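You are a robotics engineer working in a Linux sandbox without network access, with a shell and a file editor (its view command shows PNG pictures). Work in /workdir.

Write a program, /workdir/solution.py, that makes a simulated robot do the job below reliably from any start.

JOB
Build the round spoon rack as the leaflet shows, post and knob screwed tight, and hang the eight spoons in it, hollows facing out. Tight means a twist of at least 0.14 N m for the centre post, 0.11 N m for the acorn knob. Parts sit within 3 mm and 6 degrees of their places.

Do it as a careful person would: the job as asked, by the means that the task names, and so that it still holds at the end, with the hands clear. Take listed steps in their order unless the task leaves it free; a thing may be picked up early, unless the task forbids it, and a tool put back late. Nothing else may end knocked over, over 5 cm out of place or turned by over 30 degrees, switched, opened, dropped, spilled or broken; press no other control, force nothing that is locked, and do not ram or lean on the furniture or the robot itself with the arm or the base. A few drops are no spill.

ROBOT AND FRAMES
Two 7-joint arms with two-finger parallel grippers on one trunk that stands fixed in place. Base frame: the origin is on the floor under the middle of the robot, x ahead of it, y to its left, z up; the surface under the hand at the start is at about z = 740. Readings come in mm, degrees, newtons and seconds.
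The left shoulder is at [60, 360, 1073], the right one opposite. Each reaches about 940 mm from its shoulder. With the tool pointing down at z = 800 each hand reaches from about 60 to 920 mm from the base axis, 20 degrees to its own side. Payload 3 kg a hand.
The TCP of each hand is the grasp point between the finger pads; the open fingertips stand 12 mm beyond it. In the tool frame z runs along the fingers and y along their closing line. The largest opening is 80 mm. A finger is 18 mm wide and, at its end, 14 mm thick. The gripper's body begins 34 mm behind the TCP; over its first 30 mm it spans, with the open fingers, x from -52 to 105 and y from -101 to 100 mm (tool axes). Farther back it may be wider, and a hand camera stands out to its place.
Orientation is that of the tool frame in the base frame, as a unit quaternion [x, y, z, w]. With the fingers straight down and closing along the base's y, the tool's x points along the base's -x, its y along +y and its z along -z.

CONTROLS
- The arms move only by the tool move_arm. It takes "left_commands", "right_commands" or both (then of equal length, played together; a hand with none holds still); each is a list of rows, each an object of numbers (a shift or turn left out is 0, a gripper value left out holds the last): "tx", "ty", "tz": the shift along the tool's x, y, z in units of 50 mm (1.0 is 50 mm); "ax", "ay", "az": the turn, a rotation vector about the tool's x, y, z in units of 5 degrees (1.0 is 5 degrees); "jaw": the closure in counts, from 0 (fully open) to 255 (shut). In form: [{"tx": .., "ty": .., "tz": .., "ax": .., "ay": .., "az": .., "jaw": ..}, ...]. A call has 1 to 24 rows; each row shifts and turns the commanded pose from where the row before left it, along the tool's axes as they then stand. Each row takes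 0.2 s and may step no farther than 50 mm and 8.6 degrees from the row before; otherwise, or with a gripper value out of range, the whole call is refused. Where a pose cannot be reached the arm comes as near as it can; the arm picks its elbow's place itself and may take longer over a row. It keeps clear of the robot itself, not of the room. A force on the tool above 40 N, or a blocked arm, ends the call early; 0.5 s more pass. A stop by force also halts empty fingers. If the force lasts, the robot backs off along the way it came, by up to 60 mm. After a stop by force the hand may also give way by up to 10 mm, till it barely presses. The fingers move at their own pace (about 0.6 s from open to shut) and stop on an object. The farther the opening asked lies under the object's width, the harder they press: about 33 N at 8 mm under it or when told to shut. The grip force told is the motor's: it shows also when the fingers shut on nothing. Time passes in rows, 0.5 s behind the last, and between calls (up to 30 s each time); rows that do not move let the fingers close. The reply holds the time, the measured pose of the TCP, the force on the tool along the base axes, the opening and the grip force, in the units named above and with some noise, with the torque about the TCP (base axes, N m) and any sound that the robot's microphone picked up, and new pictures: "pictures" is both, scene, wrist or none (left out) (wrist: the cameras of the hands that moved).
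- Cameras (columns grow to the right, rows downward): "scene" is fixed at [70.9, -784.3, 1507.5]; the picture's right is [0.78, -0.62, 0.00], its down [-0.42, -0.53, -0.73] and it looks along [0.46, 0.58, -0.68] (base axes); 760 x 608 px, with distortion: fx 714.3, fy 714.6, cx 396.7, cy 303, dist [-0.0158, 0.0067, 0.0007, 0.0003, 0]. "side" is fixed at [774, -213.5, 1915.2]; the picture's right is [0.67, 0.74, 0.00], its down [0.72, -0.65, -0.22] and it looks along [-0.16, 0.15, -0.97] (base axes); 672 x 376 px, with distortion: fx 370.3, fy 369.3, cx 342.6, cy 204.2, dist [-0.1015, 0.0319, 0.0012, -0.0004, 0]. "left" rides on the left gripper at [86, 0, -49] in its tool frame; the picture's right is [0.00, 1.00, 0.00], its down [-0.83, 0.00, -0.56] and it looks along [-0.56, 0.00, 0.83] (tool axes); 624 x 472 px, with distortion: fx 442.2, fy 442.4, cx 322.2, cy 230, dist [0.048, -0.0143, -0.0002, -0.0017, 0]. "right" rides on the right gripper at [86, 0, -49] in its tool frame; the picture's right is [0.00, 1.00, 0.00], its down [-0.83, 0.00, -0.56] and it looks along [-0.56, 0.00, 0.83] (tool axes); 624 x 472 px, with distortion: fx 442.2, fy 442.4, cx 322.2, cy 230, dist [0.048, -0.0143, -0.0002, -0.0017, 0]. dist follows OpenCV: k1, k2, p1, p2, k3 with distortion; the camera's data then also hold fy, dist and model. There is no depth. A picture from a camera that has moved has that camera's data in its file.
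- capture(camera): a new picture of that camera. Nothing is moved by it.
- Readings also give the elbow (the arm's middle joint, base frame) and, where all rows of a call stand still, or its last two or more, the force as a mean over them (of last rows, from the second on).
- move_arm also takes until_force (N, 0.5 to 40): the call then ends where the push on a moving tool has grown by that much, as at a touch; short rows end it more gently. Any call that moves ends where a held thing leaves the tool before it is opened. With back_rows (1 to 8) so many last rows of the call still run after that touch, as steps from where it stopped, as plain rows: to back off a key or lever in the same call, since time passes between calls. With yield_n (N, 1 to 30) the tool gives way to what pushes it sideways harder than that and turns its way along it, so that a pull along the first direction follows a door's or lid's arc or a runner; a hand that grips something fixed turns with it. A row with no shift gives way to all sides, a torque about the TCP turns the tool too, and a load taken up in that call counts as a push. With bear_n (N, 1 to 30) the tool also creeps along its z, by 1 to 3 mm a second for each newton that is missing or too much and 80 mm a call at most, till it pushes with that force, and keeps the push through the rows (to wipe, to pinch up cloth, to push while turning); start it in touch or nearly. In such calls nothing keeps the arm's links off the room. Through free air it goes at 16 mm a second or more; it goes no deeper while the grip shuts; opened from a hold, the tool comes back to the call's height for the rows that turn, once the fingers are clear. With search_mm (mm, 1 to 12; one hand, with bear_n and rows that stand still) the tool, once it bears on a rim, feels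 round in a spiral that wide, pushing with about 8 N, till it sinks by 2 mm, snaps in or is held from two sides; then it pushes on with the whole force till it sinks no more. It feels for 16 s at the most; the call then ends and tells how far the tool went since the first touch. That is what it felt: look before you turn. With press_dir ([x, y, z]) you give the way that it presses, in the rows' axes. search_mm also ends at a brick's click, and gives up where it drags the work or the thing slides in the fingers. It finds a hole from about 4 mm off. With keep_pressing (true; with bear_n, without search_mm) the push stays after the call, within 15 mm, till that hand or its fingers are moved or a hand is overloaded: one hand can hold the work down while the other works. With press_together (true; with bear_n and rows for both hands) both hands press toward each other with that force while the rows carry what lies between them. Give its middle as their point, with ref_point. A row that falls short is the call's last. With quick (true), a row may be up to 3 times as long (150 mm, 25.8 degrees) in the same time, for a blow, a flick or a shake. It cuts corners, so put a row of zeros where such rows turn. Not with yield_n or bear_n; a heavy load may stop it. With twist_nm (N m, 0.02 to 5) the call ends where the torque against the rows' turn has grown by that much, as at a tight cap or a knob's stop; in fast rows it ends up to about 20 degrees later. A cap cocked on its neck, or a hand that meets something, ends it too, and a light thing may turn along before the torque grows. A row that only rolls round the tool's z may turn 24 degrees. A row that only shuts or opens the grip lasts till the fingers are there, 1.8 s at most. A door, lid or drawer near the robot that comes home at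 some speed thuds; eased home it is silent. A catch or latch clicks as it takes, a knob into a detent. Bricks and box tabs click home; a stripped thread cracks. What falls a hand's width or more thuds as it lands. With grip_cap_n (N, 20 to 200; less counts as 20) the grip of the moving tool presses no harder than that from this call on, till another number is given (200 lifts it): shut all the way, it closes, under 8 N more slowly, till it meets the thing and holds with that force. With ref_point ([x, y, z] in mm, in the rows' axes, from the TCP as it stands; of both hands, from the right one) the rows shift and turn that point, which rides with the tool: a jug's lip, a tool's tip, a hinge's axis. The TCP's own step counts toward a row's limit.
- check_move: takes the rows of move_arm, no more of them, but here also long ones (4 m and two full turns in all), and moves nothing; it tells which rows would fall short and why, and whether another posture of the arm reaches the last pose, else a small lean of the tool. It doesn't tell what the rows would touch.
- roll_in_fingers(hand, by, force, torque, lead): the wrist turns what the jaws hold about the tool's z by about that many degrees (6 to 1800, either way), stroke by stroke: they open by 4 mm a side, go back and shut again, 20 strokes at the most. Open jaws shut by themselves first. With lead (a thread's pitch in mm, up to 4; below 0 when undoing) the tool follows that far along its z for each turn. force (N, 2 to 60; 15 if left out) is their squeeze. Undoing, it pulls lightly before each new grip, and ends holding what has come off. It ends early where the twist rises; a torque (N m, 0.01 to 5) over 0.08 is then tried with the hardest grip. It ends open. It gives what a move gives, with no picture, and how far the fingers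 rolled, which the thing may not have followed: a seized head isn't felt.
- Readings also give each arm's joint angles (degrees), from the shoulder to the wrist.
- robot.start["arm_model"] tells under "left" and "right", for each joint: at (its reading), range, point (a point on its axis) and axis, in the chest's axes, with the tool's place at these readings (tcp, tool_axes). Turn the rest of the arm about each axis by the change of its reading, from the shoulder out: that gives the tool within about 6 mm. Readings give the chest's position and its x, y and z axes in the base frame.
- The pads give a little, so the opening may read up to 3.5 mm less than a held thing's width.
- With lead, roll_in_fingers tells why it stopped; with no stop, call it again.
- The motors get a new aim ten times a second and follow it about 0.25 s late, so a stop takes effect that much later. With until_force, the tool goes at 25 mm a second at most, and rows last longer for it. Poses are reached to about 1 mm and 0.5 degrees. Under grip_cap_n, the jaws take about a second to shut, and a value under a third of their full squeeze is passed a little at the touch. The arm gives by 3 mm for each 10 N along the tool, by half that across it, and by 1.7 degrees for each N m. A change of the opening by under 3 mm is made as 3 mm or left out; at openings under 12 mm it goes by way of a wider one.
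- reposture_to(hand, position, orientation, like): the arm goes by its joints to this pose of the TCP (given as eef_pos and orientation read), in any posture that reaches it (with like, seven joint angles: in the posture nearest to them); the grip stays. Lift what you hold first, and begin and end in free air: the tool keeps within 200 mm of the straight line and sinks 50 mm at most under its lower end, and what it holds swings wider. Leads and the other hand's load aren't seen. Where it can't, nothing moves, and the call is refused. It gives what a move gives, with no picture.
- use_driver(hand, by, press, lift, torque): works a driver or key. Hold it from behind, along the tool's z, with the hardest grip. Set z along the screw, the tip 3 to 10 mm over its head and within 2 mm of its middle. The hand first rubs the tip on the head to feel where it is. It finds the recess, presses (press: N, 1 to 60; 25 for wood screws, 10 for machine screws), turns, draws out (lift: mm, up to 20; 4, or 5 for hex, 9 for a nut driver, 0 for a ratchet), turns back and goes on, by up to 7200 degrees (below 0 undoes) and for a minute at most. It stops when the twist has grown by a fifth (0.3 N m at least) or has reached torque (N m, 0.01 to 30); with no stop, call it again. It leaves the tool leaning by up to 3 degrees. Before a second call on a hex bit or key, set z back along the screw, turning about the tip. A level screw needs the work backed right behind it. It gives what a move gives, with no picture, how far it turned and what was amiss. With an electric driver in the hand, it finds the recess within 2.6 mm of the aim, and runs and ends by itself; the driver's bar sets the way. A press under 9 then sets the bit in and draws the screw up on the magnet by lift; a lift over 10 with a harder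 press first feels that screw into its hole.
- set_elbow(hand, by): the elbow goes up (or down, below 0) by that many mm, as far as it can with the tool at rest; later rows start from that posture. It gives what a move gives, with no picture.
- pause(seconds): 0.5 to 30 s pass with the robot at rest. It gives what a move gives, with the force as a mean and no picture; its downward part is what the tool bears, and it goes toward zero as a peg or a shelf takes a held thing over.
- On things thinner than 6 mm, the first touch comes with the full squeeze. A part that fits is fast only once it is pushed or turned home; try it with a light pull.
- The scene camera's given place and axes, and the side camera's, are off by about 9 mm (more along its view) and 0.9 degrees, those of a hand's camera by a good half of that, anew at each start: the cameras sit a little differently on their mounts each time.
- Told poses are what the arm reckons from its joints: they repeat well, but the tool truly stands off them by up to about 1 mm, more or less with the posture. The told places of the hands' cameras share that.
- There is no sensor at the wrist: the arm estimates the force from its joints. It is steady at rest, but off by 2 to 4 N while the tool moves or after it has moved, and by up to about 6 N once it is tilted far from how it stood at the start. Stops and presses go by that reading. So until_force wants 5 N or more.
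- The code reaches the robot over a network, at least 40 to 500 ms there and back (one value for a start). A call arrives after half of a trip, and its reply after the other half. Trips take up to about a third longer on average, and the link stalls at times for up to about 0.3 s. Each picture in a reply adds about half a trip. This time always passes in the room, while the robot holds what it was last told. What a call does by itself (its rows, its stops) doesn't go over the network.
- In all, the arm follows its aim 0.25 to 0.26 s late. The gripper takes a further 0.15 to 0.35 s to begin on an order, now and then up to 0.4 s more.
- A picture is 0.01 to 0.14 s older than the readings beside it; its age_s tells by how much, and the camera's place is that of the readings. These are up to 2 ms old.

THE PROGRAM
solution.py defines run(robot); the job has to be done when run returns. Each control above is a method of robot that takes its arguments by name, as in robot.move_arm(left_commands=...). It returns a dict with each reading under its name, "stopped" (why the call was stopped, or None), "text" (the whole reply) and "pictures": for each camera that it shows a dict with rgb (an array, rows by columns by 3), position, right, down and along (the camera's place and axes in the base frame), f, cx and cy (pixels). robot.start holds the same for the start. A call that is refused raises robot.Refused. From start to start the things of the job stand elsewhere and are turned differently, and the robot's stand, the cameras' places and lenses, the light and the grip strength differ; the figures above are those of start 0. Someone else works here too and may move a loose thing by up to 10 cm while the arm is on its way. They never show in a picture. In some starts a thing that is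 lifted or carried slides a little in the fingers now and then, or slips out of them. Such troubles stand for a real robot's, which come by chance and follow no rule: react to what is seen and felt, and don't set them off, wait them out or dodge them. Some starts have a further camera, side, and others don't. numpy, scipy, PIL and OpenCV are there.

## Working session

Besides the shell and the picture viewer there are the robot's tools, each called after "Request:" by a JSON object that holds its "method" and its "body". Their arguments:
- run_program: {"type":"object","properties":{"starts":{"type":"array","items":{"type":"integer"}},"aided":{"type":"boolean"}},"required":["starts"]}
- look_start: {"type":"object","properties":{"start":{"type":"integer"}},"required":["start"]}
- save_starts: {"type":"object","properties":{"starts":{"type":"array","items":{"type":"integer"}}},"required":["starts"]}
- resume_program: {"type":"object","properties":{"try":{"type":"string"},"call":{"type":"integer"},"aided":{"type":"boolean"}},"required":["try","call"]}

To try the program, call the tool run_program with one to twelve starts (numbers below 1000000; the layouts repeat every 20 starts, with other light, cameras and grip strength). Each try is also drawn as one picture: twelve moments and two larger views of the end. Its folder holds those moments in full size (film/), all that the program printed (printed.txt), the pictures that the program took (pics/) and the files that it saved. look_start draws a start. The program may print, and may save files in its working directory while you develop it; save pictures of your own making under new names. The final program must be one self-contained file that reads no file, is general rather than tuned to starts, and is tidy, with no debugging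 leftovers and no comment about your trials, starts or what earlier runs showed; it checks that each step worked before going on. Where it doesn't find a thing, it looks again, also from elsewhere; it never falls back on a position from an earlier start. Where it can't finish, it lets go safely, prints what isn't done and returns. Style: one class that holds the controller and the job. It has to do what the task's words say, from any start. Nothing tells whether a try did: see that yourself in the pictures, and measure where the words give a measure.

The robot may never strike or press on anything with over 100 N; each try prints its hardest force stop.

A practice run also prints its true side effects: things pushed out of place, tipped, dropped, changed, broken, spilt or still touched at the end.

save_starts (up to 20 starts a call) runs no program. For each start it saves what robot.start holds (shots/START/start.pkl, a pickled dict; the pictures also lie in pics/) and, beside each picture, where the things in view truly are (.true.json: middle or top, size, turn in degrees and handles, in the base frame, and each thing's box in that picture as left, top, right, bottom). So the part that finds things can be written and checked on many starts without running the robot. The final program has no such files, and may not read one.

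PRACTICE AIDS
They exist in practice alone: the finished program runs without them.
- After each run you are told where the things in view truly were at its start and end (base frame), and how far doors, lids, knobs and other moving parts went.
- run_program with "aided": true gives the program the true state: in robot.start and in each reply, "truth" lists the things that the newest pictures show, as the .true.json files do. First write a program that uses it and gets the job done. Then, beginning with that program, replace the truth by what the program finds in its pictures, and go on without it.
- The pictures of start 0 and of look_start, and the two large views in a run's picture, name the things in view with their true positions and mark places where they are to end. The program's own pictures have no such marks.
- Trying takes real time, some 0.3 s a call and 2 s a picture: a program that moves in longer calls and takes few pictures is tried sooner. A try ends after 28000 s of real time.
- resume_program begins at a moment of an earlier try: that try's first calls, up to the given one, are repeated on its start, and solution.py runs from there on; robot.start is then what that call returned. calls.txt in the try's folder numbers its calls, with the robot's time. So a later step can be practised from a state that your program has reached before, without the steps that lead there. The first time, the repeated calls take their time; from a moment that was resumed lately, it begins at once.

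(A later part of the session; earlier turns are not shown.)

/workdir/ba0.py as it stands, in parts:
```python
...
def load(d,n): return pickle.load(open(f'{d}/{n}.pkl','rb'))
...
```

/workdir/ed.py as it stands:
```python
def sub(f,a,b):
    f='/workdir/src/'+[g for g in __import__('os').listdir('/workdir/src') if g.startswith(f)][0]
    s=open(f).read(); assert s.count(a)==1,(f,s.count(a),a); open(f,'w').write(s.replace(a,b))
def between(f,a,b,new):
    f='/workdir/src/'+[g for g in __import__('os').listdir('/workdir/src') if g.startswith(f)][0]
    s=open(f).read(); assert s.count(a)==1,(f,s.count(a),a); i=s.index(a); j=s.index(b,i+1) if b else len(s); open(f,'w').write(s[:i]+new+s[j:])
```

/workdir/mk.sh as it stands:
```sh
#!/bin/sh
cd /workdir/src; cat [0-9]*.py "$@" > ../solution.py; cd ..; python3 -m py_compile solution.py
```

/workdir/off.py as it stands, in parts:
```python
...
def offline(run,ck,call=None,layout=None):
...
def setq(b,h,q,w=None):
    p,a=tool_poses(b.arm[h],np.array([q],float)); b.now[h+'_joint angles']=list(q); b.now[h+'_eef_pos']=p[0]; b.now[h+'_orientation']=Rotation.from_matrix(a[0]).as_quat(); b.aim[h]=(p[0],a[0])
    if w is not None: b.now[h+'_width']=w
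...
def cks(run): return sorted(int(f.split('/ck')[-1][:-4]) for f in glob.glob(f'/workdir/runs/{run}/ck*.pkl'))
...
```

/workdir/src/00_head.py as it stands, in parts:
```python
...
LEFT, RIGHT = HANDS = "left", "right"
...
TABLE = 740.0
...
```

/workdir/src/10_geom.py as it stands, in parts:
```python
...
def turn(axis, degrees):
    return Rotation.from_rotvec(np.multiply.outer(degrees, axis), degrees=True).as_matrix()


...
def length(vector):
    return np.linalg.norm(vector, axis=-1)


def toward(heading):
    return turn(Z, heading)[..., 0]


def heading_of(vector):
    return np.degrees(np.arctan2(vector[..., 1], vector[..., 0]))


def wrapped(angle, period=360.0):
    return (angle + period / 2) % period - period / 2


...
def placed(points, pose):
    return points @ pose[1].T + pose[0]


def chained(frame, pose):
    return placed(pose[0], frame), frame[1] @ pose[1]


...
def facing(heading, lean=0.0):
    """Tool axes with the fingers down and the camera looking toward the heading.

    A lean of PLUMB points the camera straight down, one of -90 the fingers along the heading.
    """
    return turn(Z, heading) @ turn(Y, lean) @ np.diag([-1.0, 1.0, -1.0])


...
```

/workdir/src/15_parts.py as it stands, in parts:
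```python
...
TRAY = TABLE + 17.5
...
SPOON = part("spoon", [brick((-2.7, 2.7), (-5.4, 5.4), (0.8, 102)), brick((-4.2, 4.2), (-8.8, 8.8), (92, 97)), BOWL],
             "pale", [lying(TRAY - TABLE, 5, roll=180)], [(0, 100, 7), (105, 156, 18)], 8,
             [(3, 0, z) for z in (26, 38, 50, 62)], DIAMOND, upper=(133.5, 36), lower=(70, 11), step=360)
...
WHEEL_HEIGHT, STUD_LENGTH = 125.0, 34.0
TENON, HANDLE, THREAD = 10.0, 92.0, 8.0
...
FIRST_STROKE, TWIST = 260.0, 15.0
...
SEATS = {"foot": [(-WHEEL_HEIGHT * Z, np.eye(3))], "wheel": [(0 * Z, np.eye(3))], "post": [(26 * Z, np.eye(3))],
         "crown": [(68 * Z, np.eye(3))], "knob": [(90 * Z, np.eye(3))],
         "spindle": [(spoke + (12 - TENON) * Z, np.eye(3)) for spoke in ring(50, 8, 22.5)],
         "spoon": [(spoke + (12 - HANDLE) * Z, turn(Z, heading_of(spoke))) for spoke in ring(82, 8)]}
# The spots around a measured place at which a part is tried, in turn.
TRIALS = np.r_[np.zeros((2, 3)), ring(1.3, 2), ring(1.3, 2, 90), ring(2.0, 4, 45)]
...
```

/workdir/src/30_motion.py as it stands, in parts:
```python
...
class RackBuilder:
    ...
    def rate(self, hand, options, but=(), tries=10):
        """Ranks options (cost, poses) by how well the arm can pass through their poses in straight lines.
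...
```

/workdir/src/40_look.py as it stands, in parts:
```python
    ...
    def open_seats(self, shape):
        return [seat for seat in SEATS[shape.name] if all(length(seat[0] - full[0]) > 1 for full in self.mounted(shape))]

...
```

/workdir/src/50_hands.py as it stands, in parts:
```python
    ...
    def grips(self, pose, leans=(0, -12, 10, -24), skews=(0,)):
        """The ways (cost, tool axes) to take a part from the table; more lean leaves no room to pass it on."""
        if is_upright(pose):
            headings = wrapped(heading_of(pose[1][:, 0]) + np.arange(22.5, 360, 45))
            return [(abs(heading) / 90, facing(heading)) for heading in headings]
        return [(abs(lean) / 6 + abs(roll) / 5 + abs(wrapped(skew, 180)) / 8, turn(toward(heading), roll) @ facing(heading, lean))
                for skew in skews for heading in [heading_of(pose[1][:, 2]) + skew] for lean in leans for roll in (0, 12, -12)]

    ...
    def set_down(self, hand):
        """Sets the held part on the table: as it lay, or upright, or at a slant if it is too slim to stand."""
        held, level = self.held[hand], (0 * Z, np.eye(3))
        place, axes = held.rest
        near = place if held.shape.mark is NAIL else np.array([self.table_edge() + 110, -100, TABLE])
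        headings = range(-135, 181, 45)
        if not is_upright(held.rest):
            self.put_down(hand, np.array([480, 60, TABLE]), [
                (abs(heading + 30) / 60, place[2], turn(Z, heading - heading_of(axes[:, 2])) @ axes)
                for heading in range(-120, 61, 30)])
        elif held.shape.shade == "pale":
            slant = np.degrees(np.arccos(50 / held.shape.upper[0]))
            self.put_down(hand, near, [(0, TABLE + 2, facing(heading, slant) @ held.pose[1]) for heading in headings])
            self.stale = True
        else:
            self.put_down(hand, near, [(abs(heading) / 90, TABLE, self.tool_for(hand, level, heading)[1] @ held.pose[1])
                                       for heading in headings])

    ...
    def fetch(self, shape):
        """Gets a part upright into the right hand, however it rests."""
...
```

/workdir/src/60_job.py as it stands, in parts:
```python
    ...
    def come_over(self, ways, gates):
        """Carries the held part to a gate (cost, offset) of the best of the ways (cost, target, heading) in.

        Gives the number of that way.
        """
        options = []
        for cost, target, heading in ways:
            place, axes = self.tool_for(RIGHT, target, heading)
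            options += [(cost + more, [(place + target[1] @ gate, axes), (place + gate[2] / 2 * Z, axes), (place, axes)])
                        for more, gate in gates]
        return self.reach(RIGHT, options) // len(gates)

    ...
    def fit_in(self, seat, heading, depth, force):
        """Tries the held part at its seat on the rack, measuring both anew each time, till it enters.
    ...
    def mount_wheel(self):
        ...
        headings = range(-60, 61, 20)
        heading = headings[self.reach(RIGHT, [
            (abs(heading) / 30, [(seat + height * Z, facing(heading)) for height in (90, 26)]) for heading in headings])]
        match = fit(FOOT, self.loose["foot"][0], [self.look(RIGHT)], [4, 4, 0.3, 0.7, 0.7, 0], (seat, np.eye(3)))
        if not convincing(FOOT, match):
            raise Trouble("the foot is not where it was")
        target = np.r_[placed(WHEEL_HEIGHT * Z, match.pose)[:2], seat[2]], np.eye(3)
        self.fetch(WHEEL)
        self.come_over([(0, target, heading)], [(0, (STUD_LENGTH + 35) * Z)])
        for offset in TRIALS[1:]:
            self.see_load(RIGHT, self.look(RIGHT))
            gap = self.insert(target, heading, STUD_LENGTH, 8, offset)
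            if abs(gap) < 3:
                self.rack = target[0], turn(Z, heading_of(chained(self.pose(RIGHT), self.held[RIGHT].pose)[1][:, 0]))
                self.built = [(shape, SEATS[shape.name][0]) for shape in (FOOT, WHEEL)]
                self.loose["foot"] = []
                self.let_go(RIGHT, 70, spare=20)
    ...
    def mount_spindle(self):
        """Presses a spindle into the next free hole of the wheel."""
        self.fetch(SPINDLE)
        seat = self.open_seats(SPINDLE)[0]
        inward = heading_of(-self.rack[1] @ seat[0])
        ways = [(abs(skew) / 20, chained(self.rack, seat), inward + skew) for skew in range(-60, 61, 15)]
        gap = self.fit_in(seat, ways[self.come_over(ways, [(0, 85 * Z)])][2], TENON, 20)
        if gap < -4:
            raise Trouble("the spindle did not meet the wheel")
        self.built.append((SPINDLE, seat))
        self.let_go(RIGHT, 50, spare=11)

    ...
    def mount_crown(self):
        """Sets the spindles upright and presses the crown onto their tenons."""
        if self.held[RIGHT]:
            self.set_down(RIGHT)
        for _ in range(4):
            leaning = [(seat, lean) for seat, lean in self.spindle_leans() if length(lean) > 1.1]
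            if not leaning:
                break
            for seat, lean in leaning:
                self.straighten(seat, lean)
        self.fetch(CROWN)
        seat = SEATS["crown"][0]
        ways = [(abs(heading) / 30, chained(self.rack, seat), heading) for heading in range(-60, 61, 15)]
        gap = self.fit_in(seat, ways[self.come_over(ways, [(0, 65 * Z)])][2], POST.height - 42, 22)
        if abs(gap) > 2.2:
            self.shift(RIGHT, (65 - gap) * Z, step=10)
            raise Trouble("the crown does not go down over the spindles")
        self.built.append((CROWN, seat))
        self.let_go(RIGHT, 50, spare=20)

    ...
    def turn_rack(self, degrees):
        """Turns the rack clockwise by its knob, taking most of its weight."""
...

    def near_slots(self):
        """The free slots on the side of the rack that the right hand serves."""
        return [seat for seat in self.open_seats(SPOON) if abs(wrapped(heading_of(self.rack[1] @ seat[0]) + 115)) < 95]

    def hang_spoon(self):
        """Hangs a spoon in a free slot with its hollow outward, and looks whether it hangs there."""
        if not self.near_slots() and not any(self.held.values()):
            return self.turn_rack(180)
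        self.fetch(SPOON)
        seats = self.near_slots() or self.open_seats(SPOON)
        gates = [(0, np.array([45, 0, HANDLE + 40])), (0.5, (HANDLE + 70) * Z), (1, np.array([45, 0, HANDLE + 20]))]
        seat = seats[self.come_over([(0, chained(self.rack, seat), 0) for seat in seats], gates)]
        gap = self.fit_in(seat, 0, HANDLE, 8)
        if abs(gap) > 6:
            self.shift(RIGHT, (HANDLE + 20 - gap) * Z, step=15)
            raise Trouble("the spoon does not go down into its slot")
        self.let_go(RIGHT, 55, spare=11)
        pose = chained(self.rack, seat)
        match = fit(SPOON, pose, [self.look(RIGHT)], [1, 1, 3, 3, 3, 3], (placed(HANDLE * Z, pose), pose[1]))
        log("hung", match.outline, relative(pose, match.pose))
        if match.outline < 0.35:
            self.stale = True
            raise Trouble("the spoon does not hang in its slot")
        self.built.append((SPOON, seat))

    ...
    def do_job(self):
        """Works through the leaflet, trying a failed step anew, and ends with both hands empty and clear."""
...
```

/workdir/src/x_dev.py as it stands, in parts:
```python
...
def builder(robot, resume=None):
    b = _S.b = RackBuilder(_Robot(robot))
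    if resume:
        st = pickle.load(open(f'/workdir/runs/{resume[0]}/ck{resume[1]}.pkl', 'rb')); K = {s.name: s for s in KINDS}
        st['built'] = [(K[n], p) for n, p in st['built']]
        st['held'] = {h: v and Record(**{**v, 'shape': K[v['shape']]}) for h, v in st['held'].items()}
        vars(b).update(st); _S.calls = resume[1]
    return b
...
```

```bash
cd /workdir && python3 - <<'EOF'
exec(open('ed.py').read())
between('60','''    def near_slots''','''        gap = self.fit_in(seat, 0, HANDLE''','''    def near_slots(self, turns):
        """For each clockwise turn of the rack, the free slots that the right hand could then serve."""
        headings = np.arange(-210, -14, 15)
        options = [(0, [(place + turn(Z, heading) @ gate, axes), (place, axes)]) for heading in headings
                   for place, axes in [(self.rack[0] + 82 * toward(heading) + 54 * Z, facing(heading + 180))] for gate in GATES]
        served = {headings[number // len(GATES)] for cost, number, _ in self.rate(RIGHT, options, but=(LEFT,)) if cost < 14}
        return [[seat for seat in self.open_seats(SPOON)
                 if sum(abs(wrapped(heading_of(self.rack[1] @ seat[0]) - angle - heading)) <= 15 for heading in served) > 1]
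                for angle in turns]

    def hang_spoon(self):
        """Hangs a spoon in a free slot with its hollow outward, and looks whether it hangs there."""
        turns = np.arange(0, FIRST_STROKE, TWIST)
        slots = self.near_slots(turns)
        if not slots[0] and not any(self.held.values()):
            counts = np.array([len(seats) for seats in slots])
            return self.turn_rack(turns[np.convolve(counts, [1, 3, 1], "same").argmax()])
        self.fetch(SPOON)
        seats = slots[0] or self.open_seats(SPOON)
        seat = seats[self.come_over([(0, chained(self.rack, seat), 0) for seat in seats], GATES)]
''')
sub('15','''# The spots around''','''# Where a spoon may be brought before it goes over its slot, in the frame of its seat, best first.
GATES = np.array([[45, 0, HANDLE + 40], [0, 0, HANDLE + 70], [45, 0, HANDLE + 20]])
# The spots around''')
sub('60','''to a gate (cost, offset) of the best''','''to a gate (an offset) of the best''')
sub('60','''(cost + more, [(place''','''(cost + rank / 2, [(place''')
sub('60','''for more, gate in gates]''','''for rank, gate in enumerate(gates)]''')
sub('60','''[(0, (STUD_LENGTH + 35) * Z)]''','''[(STUD_LENGTH + 35) * Z]''')
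sub('60','''[(0, 85 * Z)]''','''[85 * Z]''')
sub('60','''[(0, 65 * Z)]''','''[65 * Z]''')
sub('50','''                (abs(heading + 30) / 60, place[2], turn''','''                (abs(heading + 30) / 60, min(place[2], TABLE + max(11, held.width / 2 + 2)), turn''')
EOF
cat > t.py <<'EOF'
exec(open('tools.py').read()); exec(open('off.py').read())
b=offline('034_start0',816)
turns=np.arange(0,FIRST_STROKE,TWIST)
t=time.time(); sl=b.near_slots(turns); print([len(s) for s in sl],time.time()-t)
b.built+=[(SPOON,s) for s in sl[0]]
sl=b.near_slots(turns); c=[len(s) for s in sl]; print(c,turns[np.convolve(c,[1,3,1],'same').argmax()])
for run in [f'035_start{s}' for s in (21,22,23,24,25,26)]:
    c=offline(run,cks(run)[1]); c.rack=(c.loose['foot'][0][0]+125*Z,np.eye(3)); c.built=[p for p in b.built if p[0] is not SPOON]
    for k in ('foot','wheel','crown','post','knob','spindle'): c.loose[k]=[]
    print(run,[len(s) for s in c.near_slots((0,10,20,30))],end=' ')
    for h in HANDS: setq(c,h,[-20,-42,-13,144,-9,77,-28],22)
    for pose in c.loose['spoon']:
        p=placed(70*Z,pose); r=c.rate(LEFT,[(k,[(p+85*Z,a),(p,a)]) for k,a in c.grips(pose)]); print(p[:2].round(),f'{r[0][0]:.1f}' if r else None, round(pose[1][2,0]),end='; ')
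    print()
EOF
python3 t.py
cat > src/x3.py <<'EOF'
def run(robot):
    builder(robot).do_job()
EOF
./mk.sh x_dev.py x3.py
```

```text
[5, 4, 4, 5, 4, 4, 5, 4, 4, 5, 4, 4, 5, 4, 4, 5, 4, 4] 0.17653250694274902
[0, 0, 0, 1, 1, 1, 2, 2, 2, 3, 3, 3, 3, 3, 3, 3, 2, 2] 150.0
035_start21 [4, 4, 5, 5] [357. 117.] 7.6 1; [351. 290.] 10.6 1; [353. 232.] 8.8 1; [356. 175.] 6.6 1; [557. 311.] 2.2 1; [551. 253.] 2.4 1; [545. 196.] 2.5 1; [539. 137.] None -1; 
035_start22 [4, 4, 5, 5] [322. 174.] 8.6 1; [334. 228.] 10.2 1; [577. 267.] 2.4 1; [359. 342.] 10.2 1; [346. 285.] 10.9 1; [575. 325.] 2.3 1; [581. 152.] 2.8 1; [579. 208.] 2.6 1; 
035_start23 [4, 4, 5, 5] [686. 103.] 4.5 1; [698. 276.] 2.8 1; [694. 218.] 3.4 1; [690. 161.] 4.0 1; [501. 208.] 2.4 -1; [508. 146.] 2.6 -1; [492. 263.] 2.3 -1; [482. 319.] 2.3 -1; 
035_start24 [4, 4, 5, 5] [653. 297.] 2.6 1; [437. 250.] 3.3 1; [437. 192.] 2.7 1; [436. 308.] 3.8 1; [654. 239.] 2.7 1; [655. 124.] None 1; [435. 135.] 2.6 1; [653. 182.] 5.5 1; 
035_start25 [4, 4, 5, 5] [638. 301.] 2.5 1; [453. 232.] 2.6 1; [449. 116.] 2.6 1; [638. 243.] 2.7 1; [449.  58.] 3.5 1; [638. 185.] 2.8 1; [636. 126.] 5.8 1; [450. 174.] 2.5 1; 
035_start26 [4, 4, 5, 5] [639. 262.] 2.6 1; [451. 214.] 2.6 1; [628.  89.] 3.1 1; [453.  98.] 2.6 1; [633. 204.] 2.7 1; [454. 272.] 2.8 1; [456. 156.] 2.5 1; [635. 147.] 2.9 1; 
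```

```bash
cd /workdir && cat > lay.py <<'EOF'
def layout(i):
    T={}
    for f in glob.glob(f'/workdir/shots/{i}/pics/*.true.json'):
        d=json.load(open(f)); d=d['things'] if isinstance(d,dict) and 'things' in d else d
        for t in d: T[(t['name'],tuple(t.get('middle') or t.get('top')))]=t
    return list(T.values())
EOF
cat > t.py <<'EOF'
exec(open('tools.py').read()); exec(open('off.py').read()); exec(open('lay.py').read())
f=glob.glob('/workdir/shots/0/pics/*.true.json')[0]; print(str(json.load(open(f)))[:400])
EOF
python3 t.py
```

```text
{'time_s': 0.0, 'things': [{'name': 'spoon rack foot', 'centre': [692.0, -95.0, 819.0], 'size': [130.0, 130.0, 159.0], 'yaw': 74.0, 'tilt': 0, 'foot_top_z': [740.0, 899.0], 'box': [330, 224, 372, 266]}, {'name': 'large spoon wheel', 'centre': [703.0, -312.0, 753.0], 'size': [196.0, 196.0, 26.0], 'yaw': -96.0, 'tilt': 0, 'foot_top_z': [740.0, 766.0], 'box': [269, 263, 333, 328]}, {'name': 'small cr
```

```bash
cd /workdir && cat > lay.py <<'EOF'
def layout(i):
    T={}
    for f in glob.glob(f'/workdir/shots/{i}/pics/*.true.json'):
        for t in json.load(open(f))['things']: T[(t['name'],tuple(t['centre']))]=t
    return list(T.values())
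def built_state(i):
    """a builder with the finished cage in layout i and all eight spoons on their trays"""
    b=offline('034_start0',816,layout=i); T=layout(i)
    for k in b.loose: b.loose[k]=[]
    foot=[t for t in T if 'foot' in t['name']][0]; b.rack=(np.r_[foot['centre'][:2],865.],np.eye(3)); b.leaflet=[]
    sp=[t for t in T if t['name'].endswith(' spoon')]
    for yaw in {t['yaw'] for t in sp}:
      for far in (0,1):
        x0=min(t['centre'][0] for t in sp)
        g=[t for t in sp if t['yaw']==yaw and (t['centre'][0]>x0+110)==far]
        if not g: continue
        first=np.array(max(g,key=lambda t:t['centre'][1])['centre']); ax=turn(Z,yaw+90)@SPOON.rests[0][0][1]
        for k in range(4): b.loose['spoon'].append((np.r_[(first+58*k*toward(yaw)-78*ax[:,2])[:2],TRAY],ax))
    for h in HANDS: setq(b,h,[-20,-42,-13,144,-9,77,-28],22)
    return b
EOF
cat > t.py <<'EOF'
exec(open('tools.py').read()); exec(open('off.py').read()); exec(open('lay.py').read())
for i in range(20):
    b=built_state(i); s=f'{i} foot {b.rack[0][:2]} n={len(b.loose["spoon"])}'
    b.built+=[(SPOON,x) for x in SEATS['spoon'][:7]]
    allp=b.loose['spoon']
    for pose in allp:
        b.loose['spoon']=[pose]
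        def best(hand,grips,along=70):
            p=placed(along*Z,pose)+2.5*Z; r=b.rate(hand,[(k,[(p+85*Z,a),(p+42*Z,a),(p,a)]) for k,a in grips]); 
            return r
        r=best(LEFT,b.grips(pose))
        if not r or r[0][0]>11:
            s+=f'\n    {placed(70*Z,pose)[:2].round()} d={length((placed(70*Z,pose)-b.rack[0])[:2]):.0f} {r and round(r[0][0],1)}'
            for al in (70,20):
              for h in (RIGHT,LEFT):
                opts=[(l,sk,ro) for sk in (0,180) for l in (0,15,-15,30,-30,45,60) for ro in (0,12,-12)]
                r=best(h,b.grips(pose,(0,15,-15,30,-30,45,60),(0,180)),al); s+=f' | {al}{h[0]} '+(f'{len(r)} {r[0][0]:.1f} {opts[r[0][1]]}' if r else '-')
    print(s)
EOF
python3 t.py
```

```text
0 foot [692. -95.] n=8
1 foot [470. -24.] n=8
    [352. 290.] d=335 12.8 | 70r 8 6.5 (0, 180, -12) | 70l 18 10.3 (-30, 180, 0) | 20r 4 11.3 (0, 180, -12) | 20l 3 13.4 (30, 0, 0)
    [358. 116.] d=179 11.9 | 70r 4 10.4 (30, 180, 0) | 70l 11 8.4 (15, 180, 0) | 20r - | 20l 15 7.1 (15, 0, 0)
    [539. 138.] d=176 [] | 70r - | 70l 1 21.8 (-30, 180, 12) | 20r - | 20l -
2 foot [483. -96.] n=8
    [359. 344.] d=457 12.9 | 70r 4 11.2 (-15, 180, -12) | 70l 17 8.6 (15, 180, 0) | 20r - | 20l 3 13.1 (30, 0, 0)
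    [347. 287.] d=406 13.6 | 70r 8 6.5 (0, 180, -12) | 70l 15 9.7 (15, 180, 0) | 20r 2 10.4 (0, 180, -12) | 20l 5 12.1 (0, 180, 0)
    [335. 230.] d=358 12.4 | 70r 11 6.1 (0, 180, -12) | 70l 18 10.3 (-30, 180, 0) | 20r 4 11.7 (0, 180, -12) | 20l 5 13.1 (30, 0, 0)
3 foot [ 657. -112.] n=8
4 foot [597. -12.] n=8
    [655. 124.] d=148 [] | 70r - | 70l - | 20r - | 20l -
5 foot [580. -60.] n=8
6 foot [ 554. -174.] n=8
7 foot [554.  40.] n=8
    [569. 193.] d=154 [] | 70r - | 70l - | 20r - | 20l -
8 foot [622. -39.] n=8
    [650. 126.] d=167 [] | 70r - | 70l - | 20r 7 13.2 (30, 180, 12) | 20l 9 12.2 (-15, 0, -12)
9 foot [ 565. -206.] n=8
10 foot [616. -17.] n=8
    [635. 177.] d=195 12.9 | 70r 2 21.7 (30, 180, 12) | 70l 9 13.0 (0, 0, -12) | 20r 6 10.2 (15, 180, 12) | 20l 15 8.2 (-15, 0, -12)
    [633. 119.] d=137 [] | 70r - | 70l - | 20r - | 20l -
11 foot [676. -11.] n=8
    [655. 168.] d=180 [] | 70r - | 70l - | 20r 8 12.3 (30, 180, 12) | 20l 15 10.4 (-15, 0, -12)
12 foot [620.  41.] n=8
    [636. 232.] d=192 13.0 | 70r - | 70l 6 12.9 (15, 0, -12) | 20r 4 15.5 (30, 180, 12) | 20l 7 12.4 (-15, 0, -12)
13 foot [591.   3.] n=8
14 foot [622. -95.] n=8
    [680.  65.] d=170 [] | 70r - | 70l - | 20r - | 20l -
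15 foot [ 595. -178.] n=8
16 foot [ 559. -119.] n=8
    [573.  49.] d=169 [] | 70r - | 70l - | 20r 3 17.8 (30, 180, 12) | 20l 4 17.6 (30, 180, 12)
17 foot [488. -76.] n=8
    [319. 310.] d=422 [] | 70r 6 7.2 (0, 180, -12) | 70l 9 13.1 (-30, 180, 0) | 20r 2 19.3 (15, 180, -12) | 20l 4 16.8 (0, 180, 0)
    [323. 253.] d=368 14.9 | 70r 11 4.1 (0, 180, 0) | 70l 10 11.7 (-30, 180, 0) | 20r 2 13.1 (30, 0, 12) | 20l 3 16.1 (30, 0, 0)
    [517.  88.] d=167 [] | 70r - | 70l - | 20r - | 20l -
18 foot [619.  73.] n=8
    [628. 216.] d=143 [] | 70r - | 70l - | 20r - | 20l -
19 foot [666. -71.] n=8
```

```bash
cd /workdir && ls && wc -l src/* && cat src/00_head.py src/10_geom.py src/15_parts.py
```

```text
__pycache__
ba0.py
ed.py
lay.py
lg.sh
lib1.py
lib2.py
mk.sh
montage.py
off.py
old
pics
pk.py
rect.py
runs
shots
solution.py
src
start0
t.py
tools.py
top.txt
v
   24 src/00_head.py
  155 src/10_geom.py
  100 src/15_parts.py
  320 src/20_vision.py
  255 src/30_motion.py
  174 src/40_look.py
  228 src/50_hands.py
  324 src/60_job.py
    8 src/x1.py
   27 src/x2.py
    2 src/x3.py
   23 src/x_common.py
   74 src/x_dev.py
   17 src/x_survey.py
 1731 total
"""Builds the round spoon rack with two arms and hangs its eight spoons."""
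from itertools import product
from types import SimpleNamespace as Record

import cv2
import numpy as np
from scipy import ndimage
from scipy.spatial import cKDTree
from scipy.spatial.distance import cdist
from scipy.spatial.transform import Rotation

# Lengths are in mm, angles in degrees, forces in N. A pose is a pair: position, matrix of axes.
X, Y, Z = np.eye(3)
LEFT, RIGHT = HANDS = "left", "right"
OTHER = {LEFT: RIGHT, RIGHT: LEFT}
TABLE = 740.0
WORKSPACE, EXTENT = np.array([580.0, -100.0, TABLE]), (380, 680)

# The hand camera in the tool frame, and the lean of the tool at which it looks straight down.
LENS = np.array([86.0, 0.0, -49.0])
PLUMB = 34.2
STIFFNESS = 1.7
JOINT_COST = np.array([3, 3, 2, 2, 1, 1, 0.5])
LOAD_PLAY = [1, 0.7, 1.5, 1, 3, 2]


# ---------------------------------------------------------------- geometry and the arms

def turn(axis, degrees):
    return Rotation.from_rotvec(np.multiply.outer(degrees, axis), degrees=True).as_matrix()


def unit(vector):
    return vector / np.linalg.norm(vector, axis=-1, keepdims=True)


def length(vector):
    return np.linalg.norm(vector, axis=-1)


def toward(heading):
    return turn(Z, heading)[..., 0]


def heading_of(vector):
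    return np.degrees(np.arctan2(vector[..., 1], vector[..., 0]))


def wrapped(angle, period=360.0):
    return (angle + period / 2) % period - period / 2


def ring(radius, count, first=0.0):
    return radius * toward(first + np.arange(count) * 360.0 / count)


def placed(points, pose):
    return points @ pose[1].T + pose[0]


def chained(frame, pose):
    return placed(pose[0], frame), frame[1] @ pose[1]


def relative(frame, pose):
    return (pose[0] - frame[0]) @ frame[1], frame[1].T @ pose[1]


def tilt_of(axes):
    return np.degrees(np.arccos(np.clip(axes[2, 2], -1, 1)))


def facing(heading, lean=0.0):
    """Tool axes with the fingers down and the camera looking toward the heading.

    A lean of PLUMB points the camera straight down, one of -90 the fingers along the heading.
    """
    return turn(Z, heading) @ turn(Y, lean) @ np.diag([-1.0, 1.0, -1.0])


def viewpoint(target, distance, heading, lean):
    """The tool pose at which the hand camera has the target in the middle of its picture."""
    axes = facing(heading, lean)
    return target - axes @ (LENS + distance * turn(Y, -PLUMB) @ Z), axes


def rows_of(steps):
    """Rows for steps (shift, turn) in the tool frame, cut to tenths so that no rounding error piles up."""
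    steps = np.diff(np.round(np.cumsum(steps, 0), 1), axis=0, prepend=0) / [50, 50, 50, 5, 5, 5]
    return [dict(zip(("tx", "ty", "tz", "ax", "ay", "az"), step)) for step in steps.tolist()]


def read_arm(start, hand):
    """The arm's joints in the base frame, with balls (link, centre, radius) that cover it."""
    model = start["arm_model"][hand]
    chest, frame = np.array(start["chest position"]), np.array(start["chest axes"])
    point, axis = np.array(model["point"]) @ frame + chest, unit(np.array(model["axis"]) @ frame)
    tcp = np.array(model["tcp"]) @ frame + chest
    tool = Rotation.from_matrix((np.array(model["tool_axes"]) @ frame).T).as_matrix()
    fore = axis[4] * np.sign(axis[4] @ (point[4] - point[3]))
    balls = [(2, point[1] + share * (point[2] - point[1]), 70) for share in (0.5, 0.75, 1)]
    balls += [(4, point[4] - back * fore, 62) for back in (384, 320, 260, 200)]
    for side in (-1, 1):
        balls.append((2, point[3] + side * 45 * axis[3], 65))
        balls += [(4, point[4] - back * fore + side * out * axis[5], radius)
                  for back, out, radius in ((150, 45, 55), (80, 72, 50), (0, 72, 58))]
    balls.append((5, point[4], 55))
    balls += [(5, tcp - back * tool[:, 2], 50) for back in (190, 240)]
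    across = np.linspace(-82, 82, 9)
    hand_balls = [(0, y, -55, 22) for y in across] + [(x, y, -78, 22) for x in (-10, 10) for y in across]
    hand_balls += [(0, 0, -130, 48), (0, -62, -128, 32), (0, 62, -128, 32), (-36, 0, -58, 22), (-36, 0, -80, 22),
                   (93, 0, -59, 21), (68, 0, -80, 12), (46, 0, -97, 12)]
    balls += [(6, tcp + tool @ ball[:3], ball[3]) for ball in hand_balls]
    link, centre, radius = map(np.array, zip(*balls))
    low, high = np.array(model["range"]).T
    return Record(at=np.array(model["at"]), low=low, high=high, point=point, axis=axis, tcp=tcp, tool=tool,
                  link=link, centre=centre, radius=radius)


def link_moves(arm, postures):
    """How each of the seven links is turned and shifted in each posture, against the model."""
    axes, shift, moves = np.eye(3), np.zeros(3), []
    for joint in range(7):
        step = turn(arm.axis[joint], postures[:, joint] - arm.at[joint])
        shift = shift + (axes @ (arm.point[joint] - step @ arm.point[joint])[..., None])[..., 0]
        axes = axes @ step
        moves.append((axes, shift))
    return (np.stack(part, 1) for part in zip(*moves))


def tool_poses(arm, postures):
    axes, shift = link_moves(arm, postures)
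    return axes[:, 6] @ arm.tcp + shift[:, 6], axes[:, 6] @ arm.tool


def body_balls(arm, postures, extra=()):
    """Centres (posture, ball, xyz) and radii of the arm's balls and of more in the tool frame."""
    extra = np.reshape(extra, (-1, 4))
    link = np.r_[arm.link, np.full(len(extra), 6)]
    centre = np.r_[arm.centre, arm.tcp + extra[:, :3] @ arm.tool.T]
    axes, shift = link_moves(arm, postures)
    return (axes[:, link] @ centre[..., None])[..., 0] + shift[:, link], np.r_[arm.radius, extra[:, 3]]


def solve_postures(arm, positions, orientations, postures, steps, ease=0.0):
    """Damped least squares from the given postures; ease draws the joints off their limits."""
    middle, half = (arm.low + arm.high) / 2, (arm.high - arm.low) / 2
    for step in range(steps + 1):
        axes, shift = link_moves(arm, postures)
        tcp = axes[:, 6] @ arm.tcp + shift[:, 6]
        twist = Rotation.from_matrix(orientations @ (axes[:, 6] @ arm.tool).swapaxes(1, 2)).as_rotvec()
        error = np.c_[(positions - tcp) / 300, twist]
        if step == steps:
            return postures, 300 * length(error)
        joints = (axes @ arm.axis[..., None])[..., 0]
        levers = tcp[:, None] - (axes @ arm.point[..., None])[..., 0] - shift
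        gain = np.concatenate([np.cross(joints, levers) / 300, joints], 2)
        inverse = gain @ np.linalg.inv(gain.swapaxes(1, 2) @ gain + 1e-3 * np.eye(6))
        change = inverse @ error[..., None]
        if ease and step < steps - 6:
            used = (postures - middle) / half
            wish = -ease * (3 * used ** 7 + 0.15 * used * [1, 0, 1, 0, 1, 0, 0])[..., None]
            change += wish - inverse @ (gain.swapaxes(1, 2) @ wish)
        change *= np.minimum(1, 0.4 / (np.abs(change).max(1, keepdims=True) + 1e-9))
        postures = np.clip(postures + np.degrees(change[..., 0]), arm.low, arm.high)


def box(centre, half, axes=np.eye(3), rounding=0.0):
    return Record(centre=np.array(centre, float), half=np.array(half, float), axes=axes, rounding=rounding)


def drum(place, radius, bottom, top):
    return box([place[0], place[1], (bottom + top) / 2], [0, 0, (top - bottom) / 2], rounding=radius)


def distance_to(solid, points):
    beyond = np.abs((points - solid.centre) @ solid.axes) - solid.half
    around = length(np.maximum(beyond[..., :2], 0)) - solid.rounding
    return np.hypot(np.maximum(around, 0), np.maximum(beyond[..., 2], 0))


# ---------------------------------------------------------------- the parts, each with z along its axis

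def turned(*profile):
    """Convex pieces of a turned part from (height, radius) pairs."""
    rings = [ring(radius, 48 if radius > 20 else 24) + height * Z for height, radius in profile]
    return [np.r_[low, high] for low, high in zip(rings, rings[1:])]


def brick(xs, ys, zs):
    return np.array(list(product(xs, ys, zs)), float)


def standing(headings=(0,)):
    return [(TABLE, turn(Z, heading)) for heading in headings]


def lying(height, step, dip=0.0, roll=0.0):
    return [(TABLE + height, turn(Z, heading) @ turn(Y, 90 + dip) @ turn(Z, roll)) for heading in range(0, 360, step)]


def part(name, pieces, shade, rests, bulk=(), count=1, marks=(), mark=None, upper=None, lower=None, step=1):
    """A kind of part.

    rests are the ways in which it may lie on the table, and bulk the cylinders (from, to, radius) that
    cover it. marks are small spots of another hue; mark gives the way the hue differs and their radius.
    upper and lower tell where (place on its axis, width) it is held when upright and when lying.
    It fits its place again after each turn by step.
    """
    points = np.concatenate(pieces)
    spread = length(points[:, :2])
    return Record(name=name, pieces=pieces, shade=shade, rests=rests, bulk=bulk, count=count,
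                  marks=np.reshape(marks, (-1, 3)), mark=mark, upper=upper, lower=lower, step=step,
                  middle=np.average(points, 0, spread ** 2), radius=spread.max(), height=points[:, 2].max())


TRAY = TABLE + 17.5
NAIL, DIAMOND = (-1, 2.2), (1, 2.1)
HALF_SPINDLE = [(0, 2.5), (1.5, 3.5), (10, 3.5), (10, 6.6), (13, 6.6), (15.5, 4.8), (18, 5.9), (21.5, 4.4), (29, 6.4),
                (34, 4.8), (36.8, 6.9)]
BOWL = np.concatenate([ring(1, 32) @ np.array([[0, 18, 0], [0, 0, 27.5], [0, 0, 0]]) * size + [depth, 0, 128.5]
                       for depth, size in ((3, 1), (0, 0.96), (-4, 0.78), (-7, 0.4))])

FOOT = part("foot", turned((0, 65), (8, 65), (14, 50), (26, 21), (36, 11), (68, 17.5), (98, 10), (111, 9), (120, 22),
                           (125, 22), (125, 3.9), (157, 3.9), (159, 2.7)),
            "solid", [standing()], [(0, 30, 65), (30, 159, 22)])
WHEEL = part("wheel", turned((0, 96), (12, 96)), "red", [standing()], [(0, 12, 98), (12, 26, 18)],
             marks=np.r_[ring(32, 16), ring(66, 16), ring(82, 8, 22.5)] + 12 * Z, mark=NAIL, upper=(26, 36))
CROWN = part("crown", turned((0, 61), (10, 61)), "red", [standing()], [(0, 10, 63), (10, 22, 18)],
             marks=ring(32, 16) + 10 * Z, mark=NAIL, upper=(23.8, 36), step=45)
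POST = part("post", turned((0, 14), (10, 14), (15, 10.8), (21, 13), (27, 10.8), (32, 14), (42, 14),
                           (42, 3.7), (69, 3.7), (72, 2.2)),
            "wood", [lying(14, 10), standing()], [(0, 72, 14)], upper=(43, 28), lower=(6, 28))
KNOB = part("knob", turned((0, 14), (14, 14), (17.5, 8.5), (23, 11.3), (27, 12), (31, 10.3), (40, 2)),
            "wood", [lying(16, 15, dip=8), standing()], [(0, 40, 14)], upper=(16, 28), lower=(3, 28))
SPINDLE = part("spindle", turned(*HALF_SPINDLE, *[(76 - z, r) for z, r in HALF_SPINDLE[::-1]]),
               "pale", [lying(6.5, 6)[:30]], [(0, 76, 6.5)], 8, upper=(66, 13), lower=(18, 13))
# A spoon's origin is the end of its handle, and its hollow faces along x.
SPOON = part("spoon", [brick((-2.7, 2.7), (-5.4, 5.4), (0.8, 102)), brick((-4.2, 4.2), (-8.8, 8.8), (92, 97)), BOWL],
             "pale", [lying(TRAY - TABLE, 5, roll=180)], [(0, 100, 7), (105, 156, 18)], 8,
             [(3, 0, z) for z in (26, 38, 50, 62)], DIAMOND, upper=(133.5, 36), lower=(70, 11), step=360)
BLOCK = part("block", [brick((-82, 82), (-40, 40), (0, 16))], "wood", [standing(range(0, 180, 6))], [(0, 16, 42)])
LEAFLET_EDGE = part("leaflet", [brick((0, 40), (-213, 213), (0, 1))], "solid", [standing(range(-40, 41, 3))])

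# The nails that show once the crown is on.
CAGE = part("cage", WHEEL.pieces, "red", [], marks=np.r_[CROWN.marks + 68 * Z, WHEEL.marks[16:]], mark=NAIL)

KINDS = WHEEL, CROWN, FOOT, BLOCK, SPOON, POST, KNOB, SPINDLE

BLOCK_HOLES = brick((-63, -21, 21, 63), (-22, 22), (6,))
WHEEL_HEIGHT, STUD_LENGTH = 125.0, 34.0
TENON, HANDLE, THREAD = 10.0, 92.0, 8.0
# The pitch of each thread and the angle through which it runs to its stop.
THREADS = {"post": (2.0, 1440.0), "knob": (1.25, 2160.0)}
FIRST_STROKE, TWIST = 260.0, 15.0
# Where the parts belong, in the frame of the wheel on its foot.
SEATS = {"foot": [(-WHEEL_HEIGHT * Z, np.eye(3))], "wheel": [(0 * Z, np.eye(3))], "post": [(26 * Z, np.eye(3))],
         "crown": [(68 * Z, np.eye(3))], "knob": [(90 * Z, np.eye(3))],
         "spindle": [(spoke + (12 - TENON) * Z, np.eye(3)) for spoke in ring(50, 8, 22.5)],
         "spoon": [(spoke + (12 - HANDLE) * Z, turn(Z, heading_of(spoke))) for spoke in ring(82, 8)]}
# Where a spoon may be brought before it goes over its slot, in the frame of its seat, best first.
GATES = np.array([[45, 0, HANDLE + 40], [0, 0, HANDLE + 70], [45, 0, HANDLE + 20]])
# The spots around a measured place at which a part is tried, in turn.
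TRIALS = np.r_[np.zeros((2, 3)), ring(1.3, 2), ring(1.3, 2, 90), ring(2.0, 4, 45)]


def solids_of(shape, pose):
    return [box(placed((low + high) / 2 * Z, pose), [45 * (shape is BLOCK), 0, (high - low) / 2], pose[1], radius)
            for low, high, radius in shape.bulk]


def balls_of(shape, pose):
    return [(*placed(spoke + z * Z, pose), min(radius, 18)) for low, high, radius in shape.bulk
            for z in np.linspace(low + 6, high - 6, 1 + int((high - low) / 18))
            for spoke in (ring(radius - 18, 16) if radius > 18 else np.zeros((1, 3)))]


def is_upright(pose):
    return pose[1][2, 2] > 0.8
```

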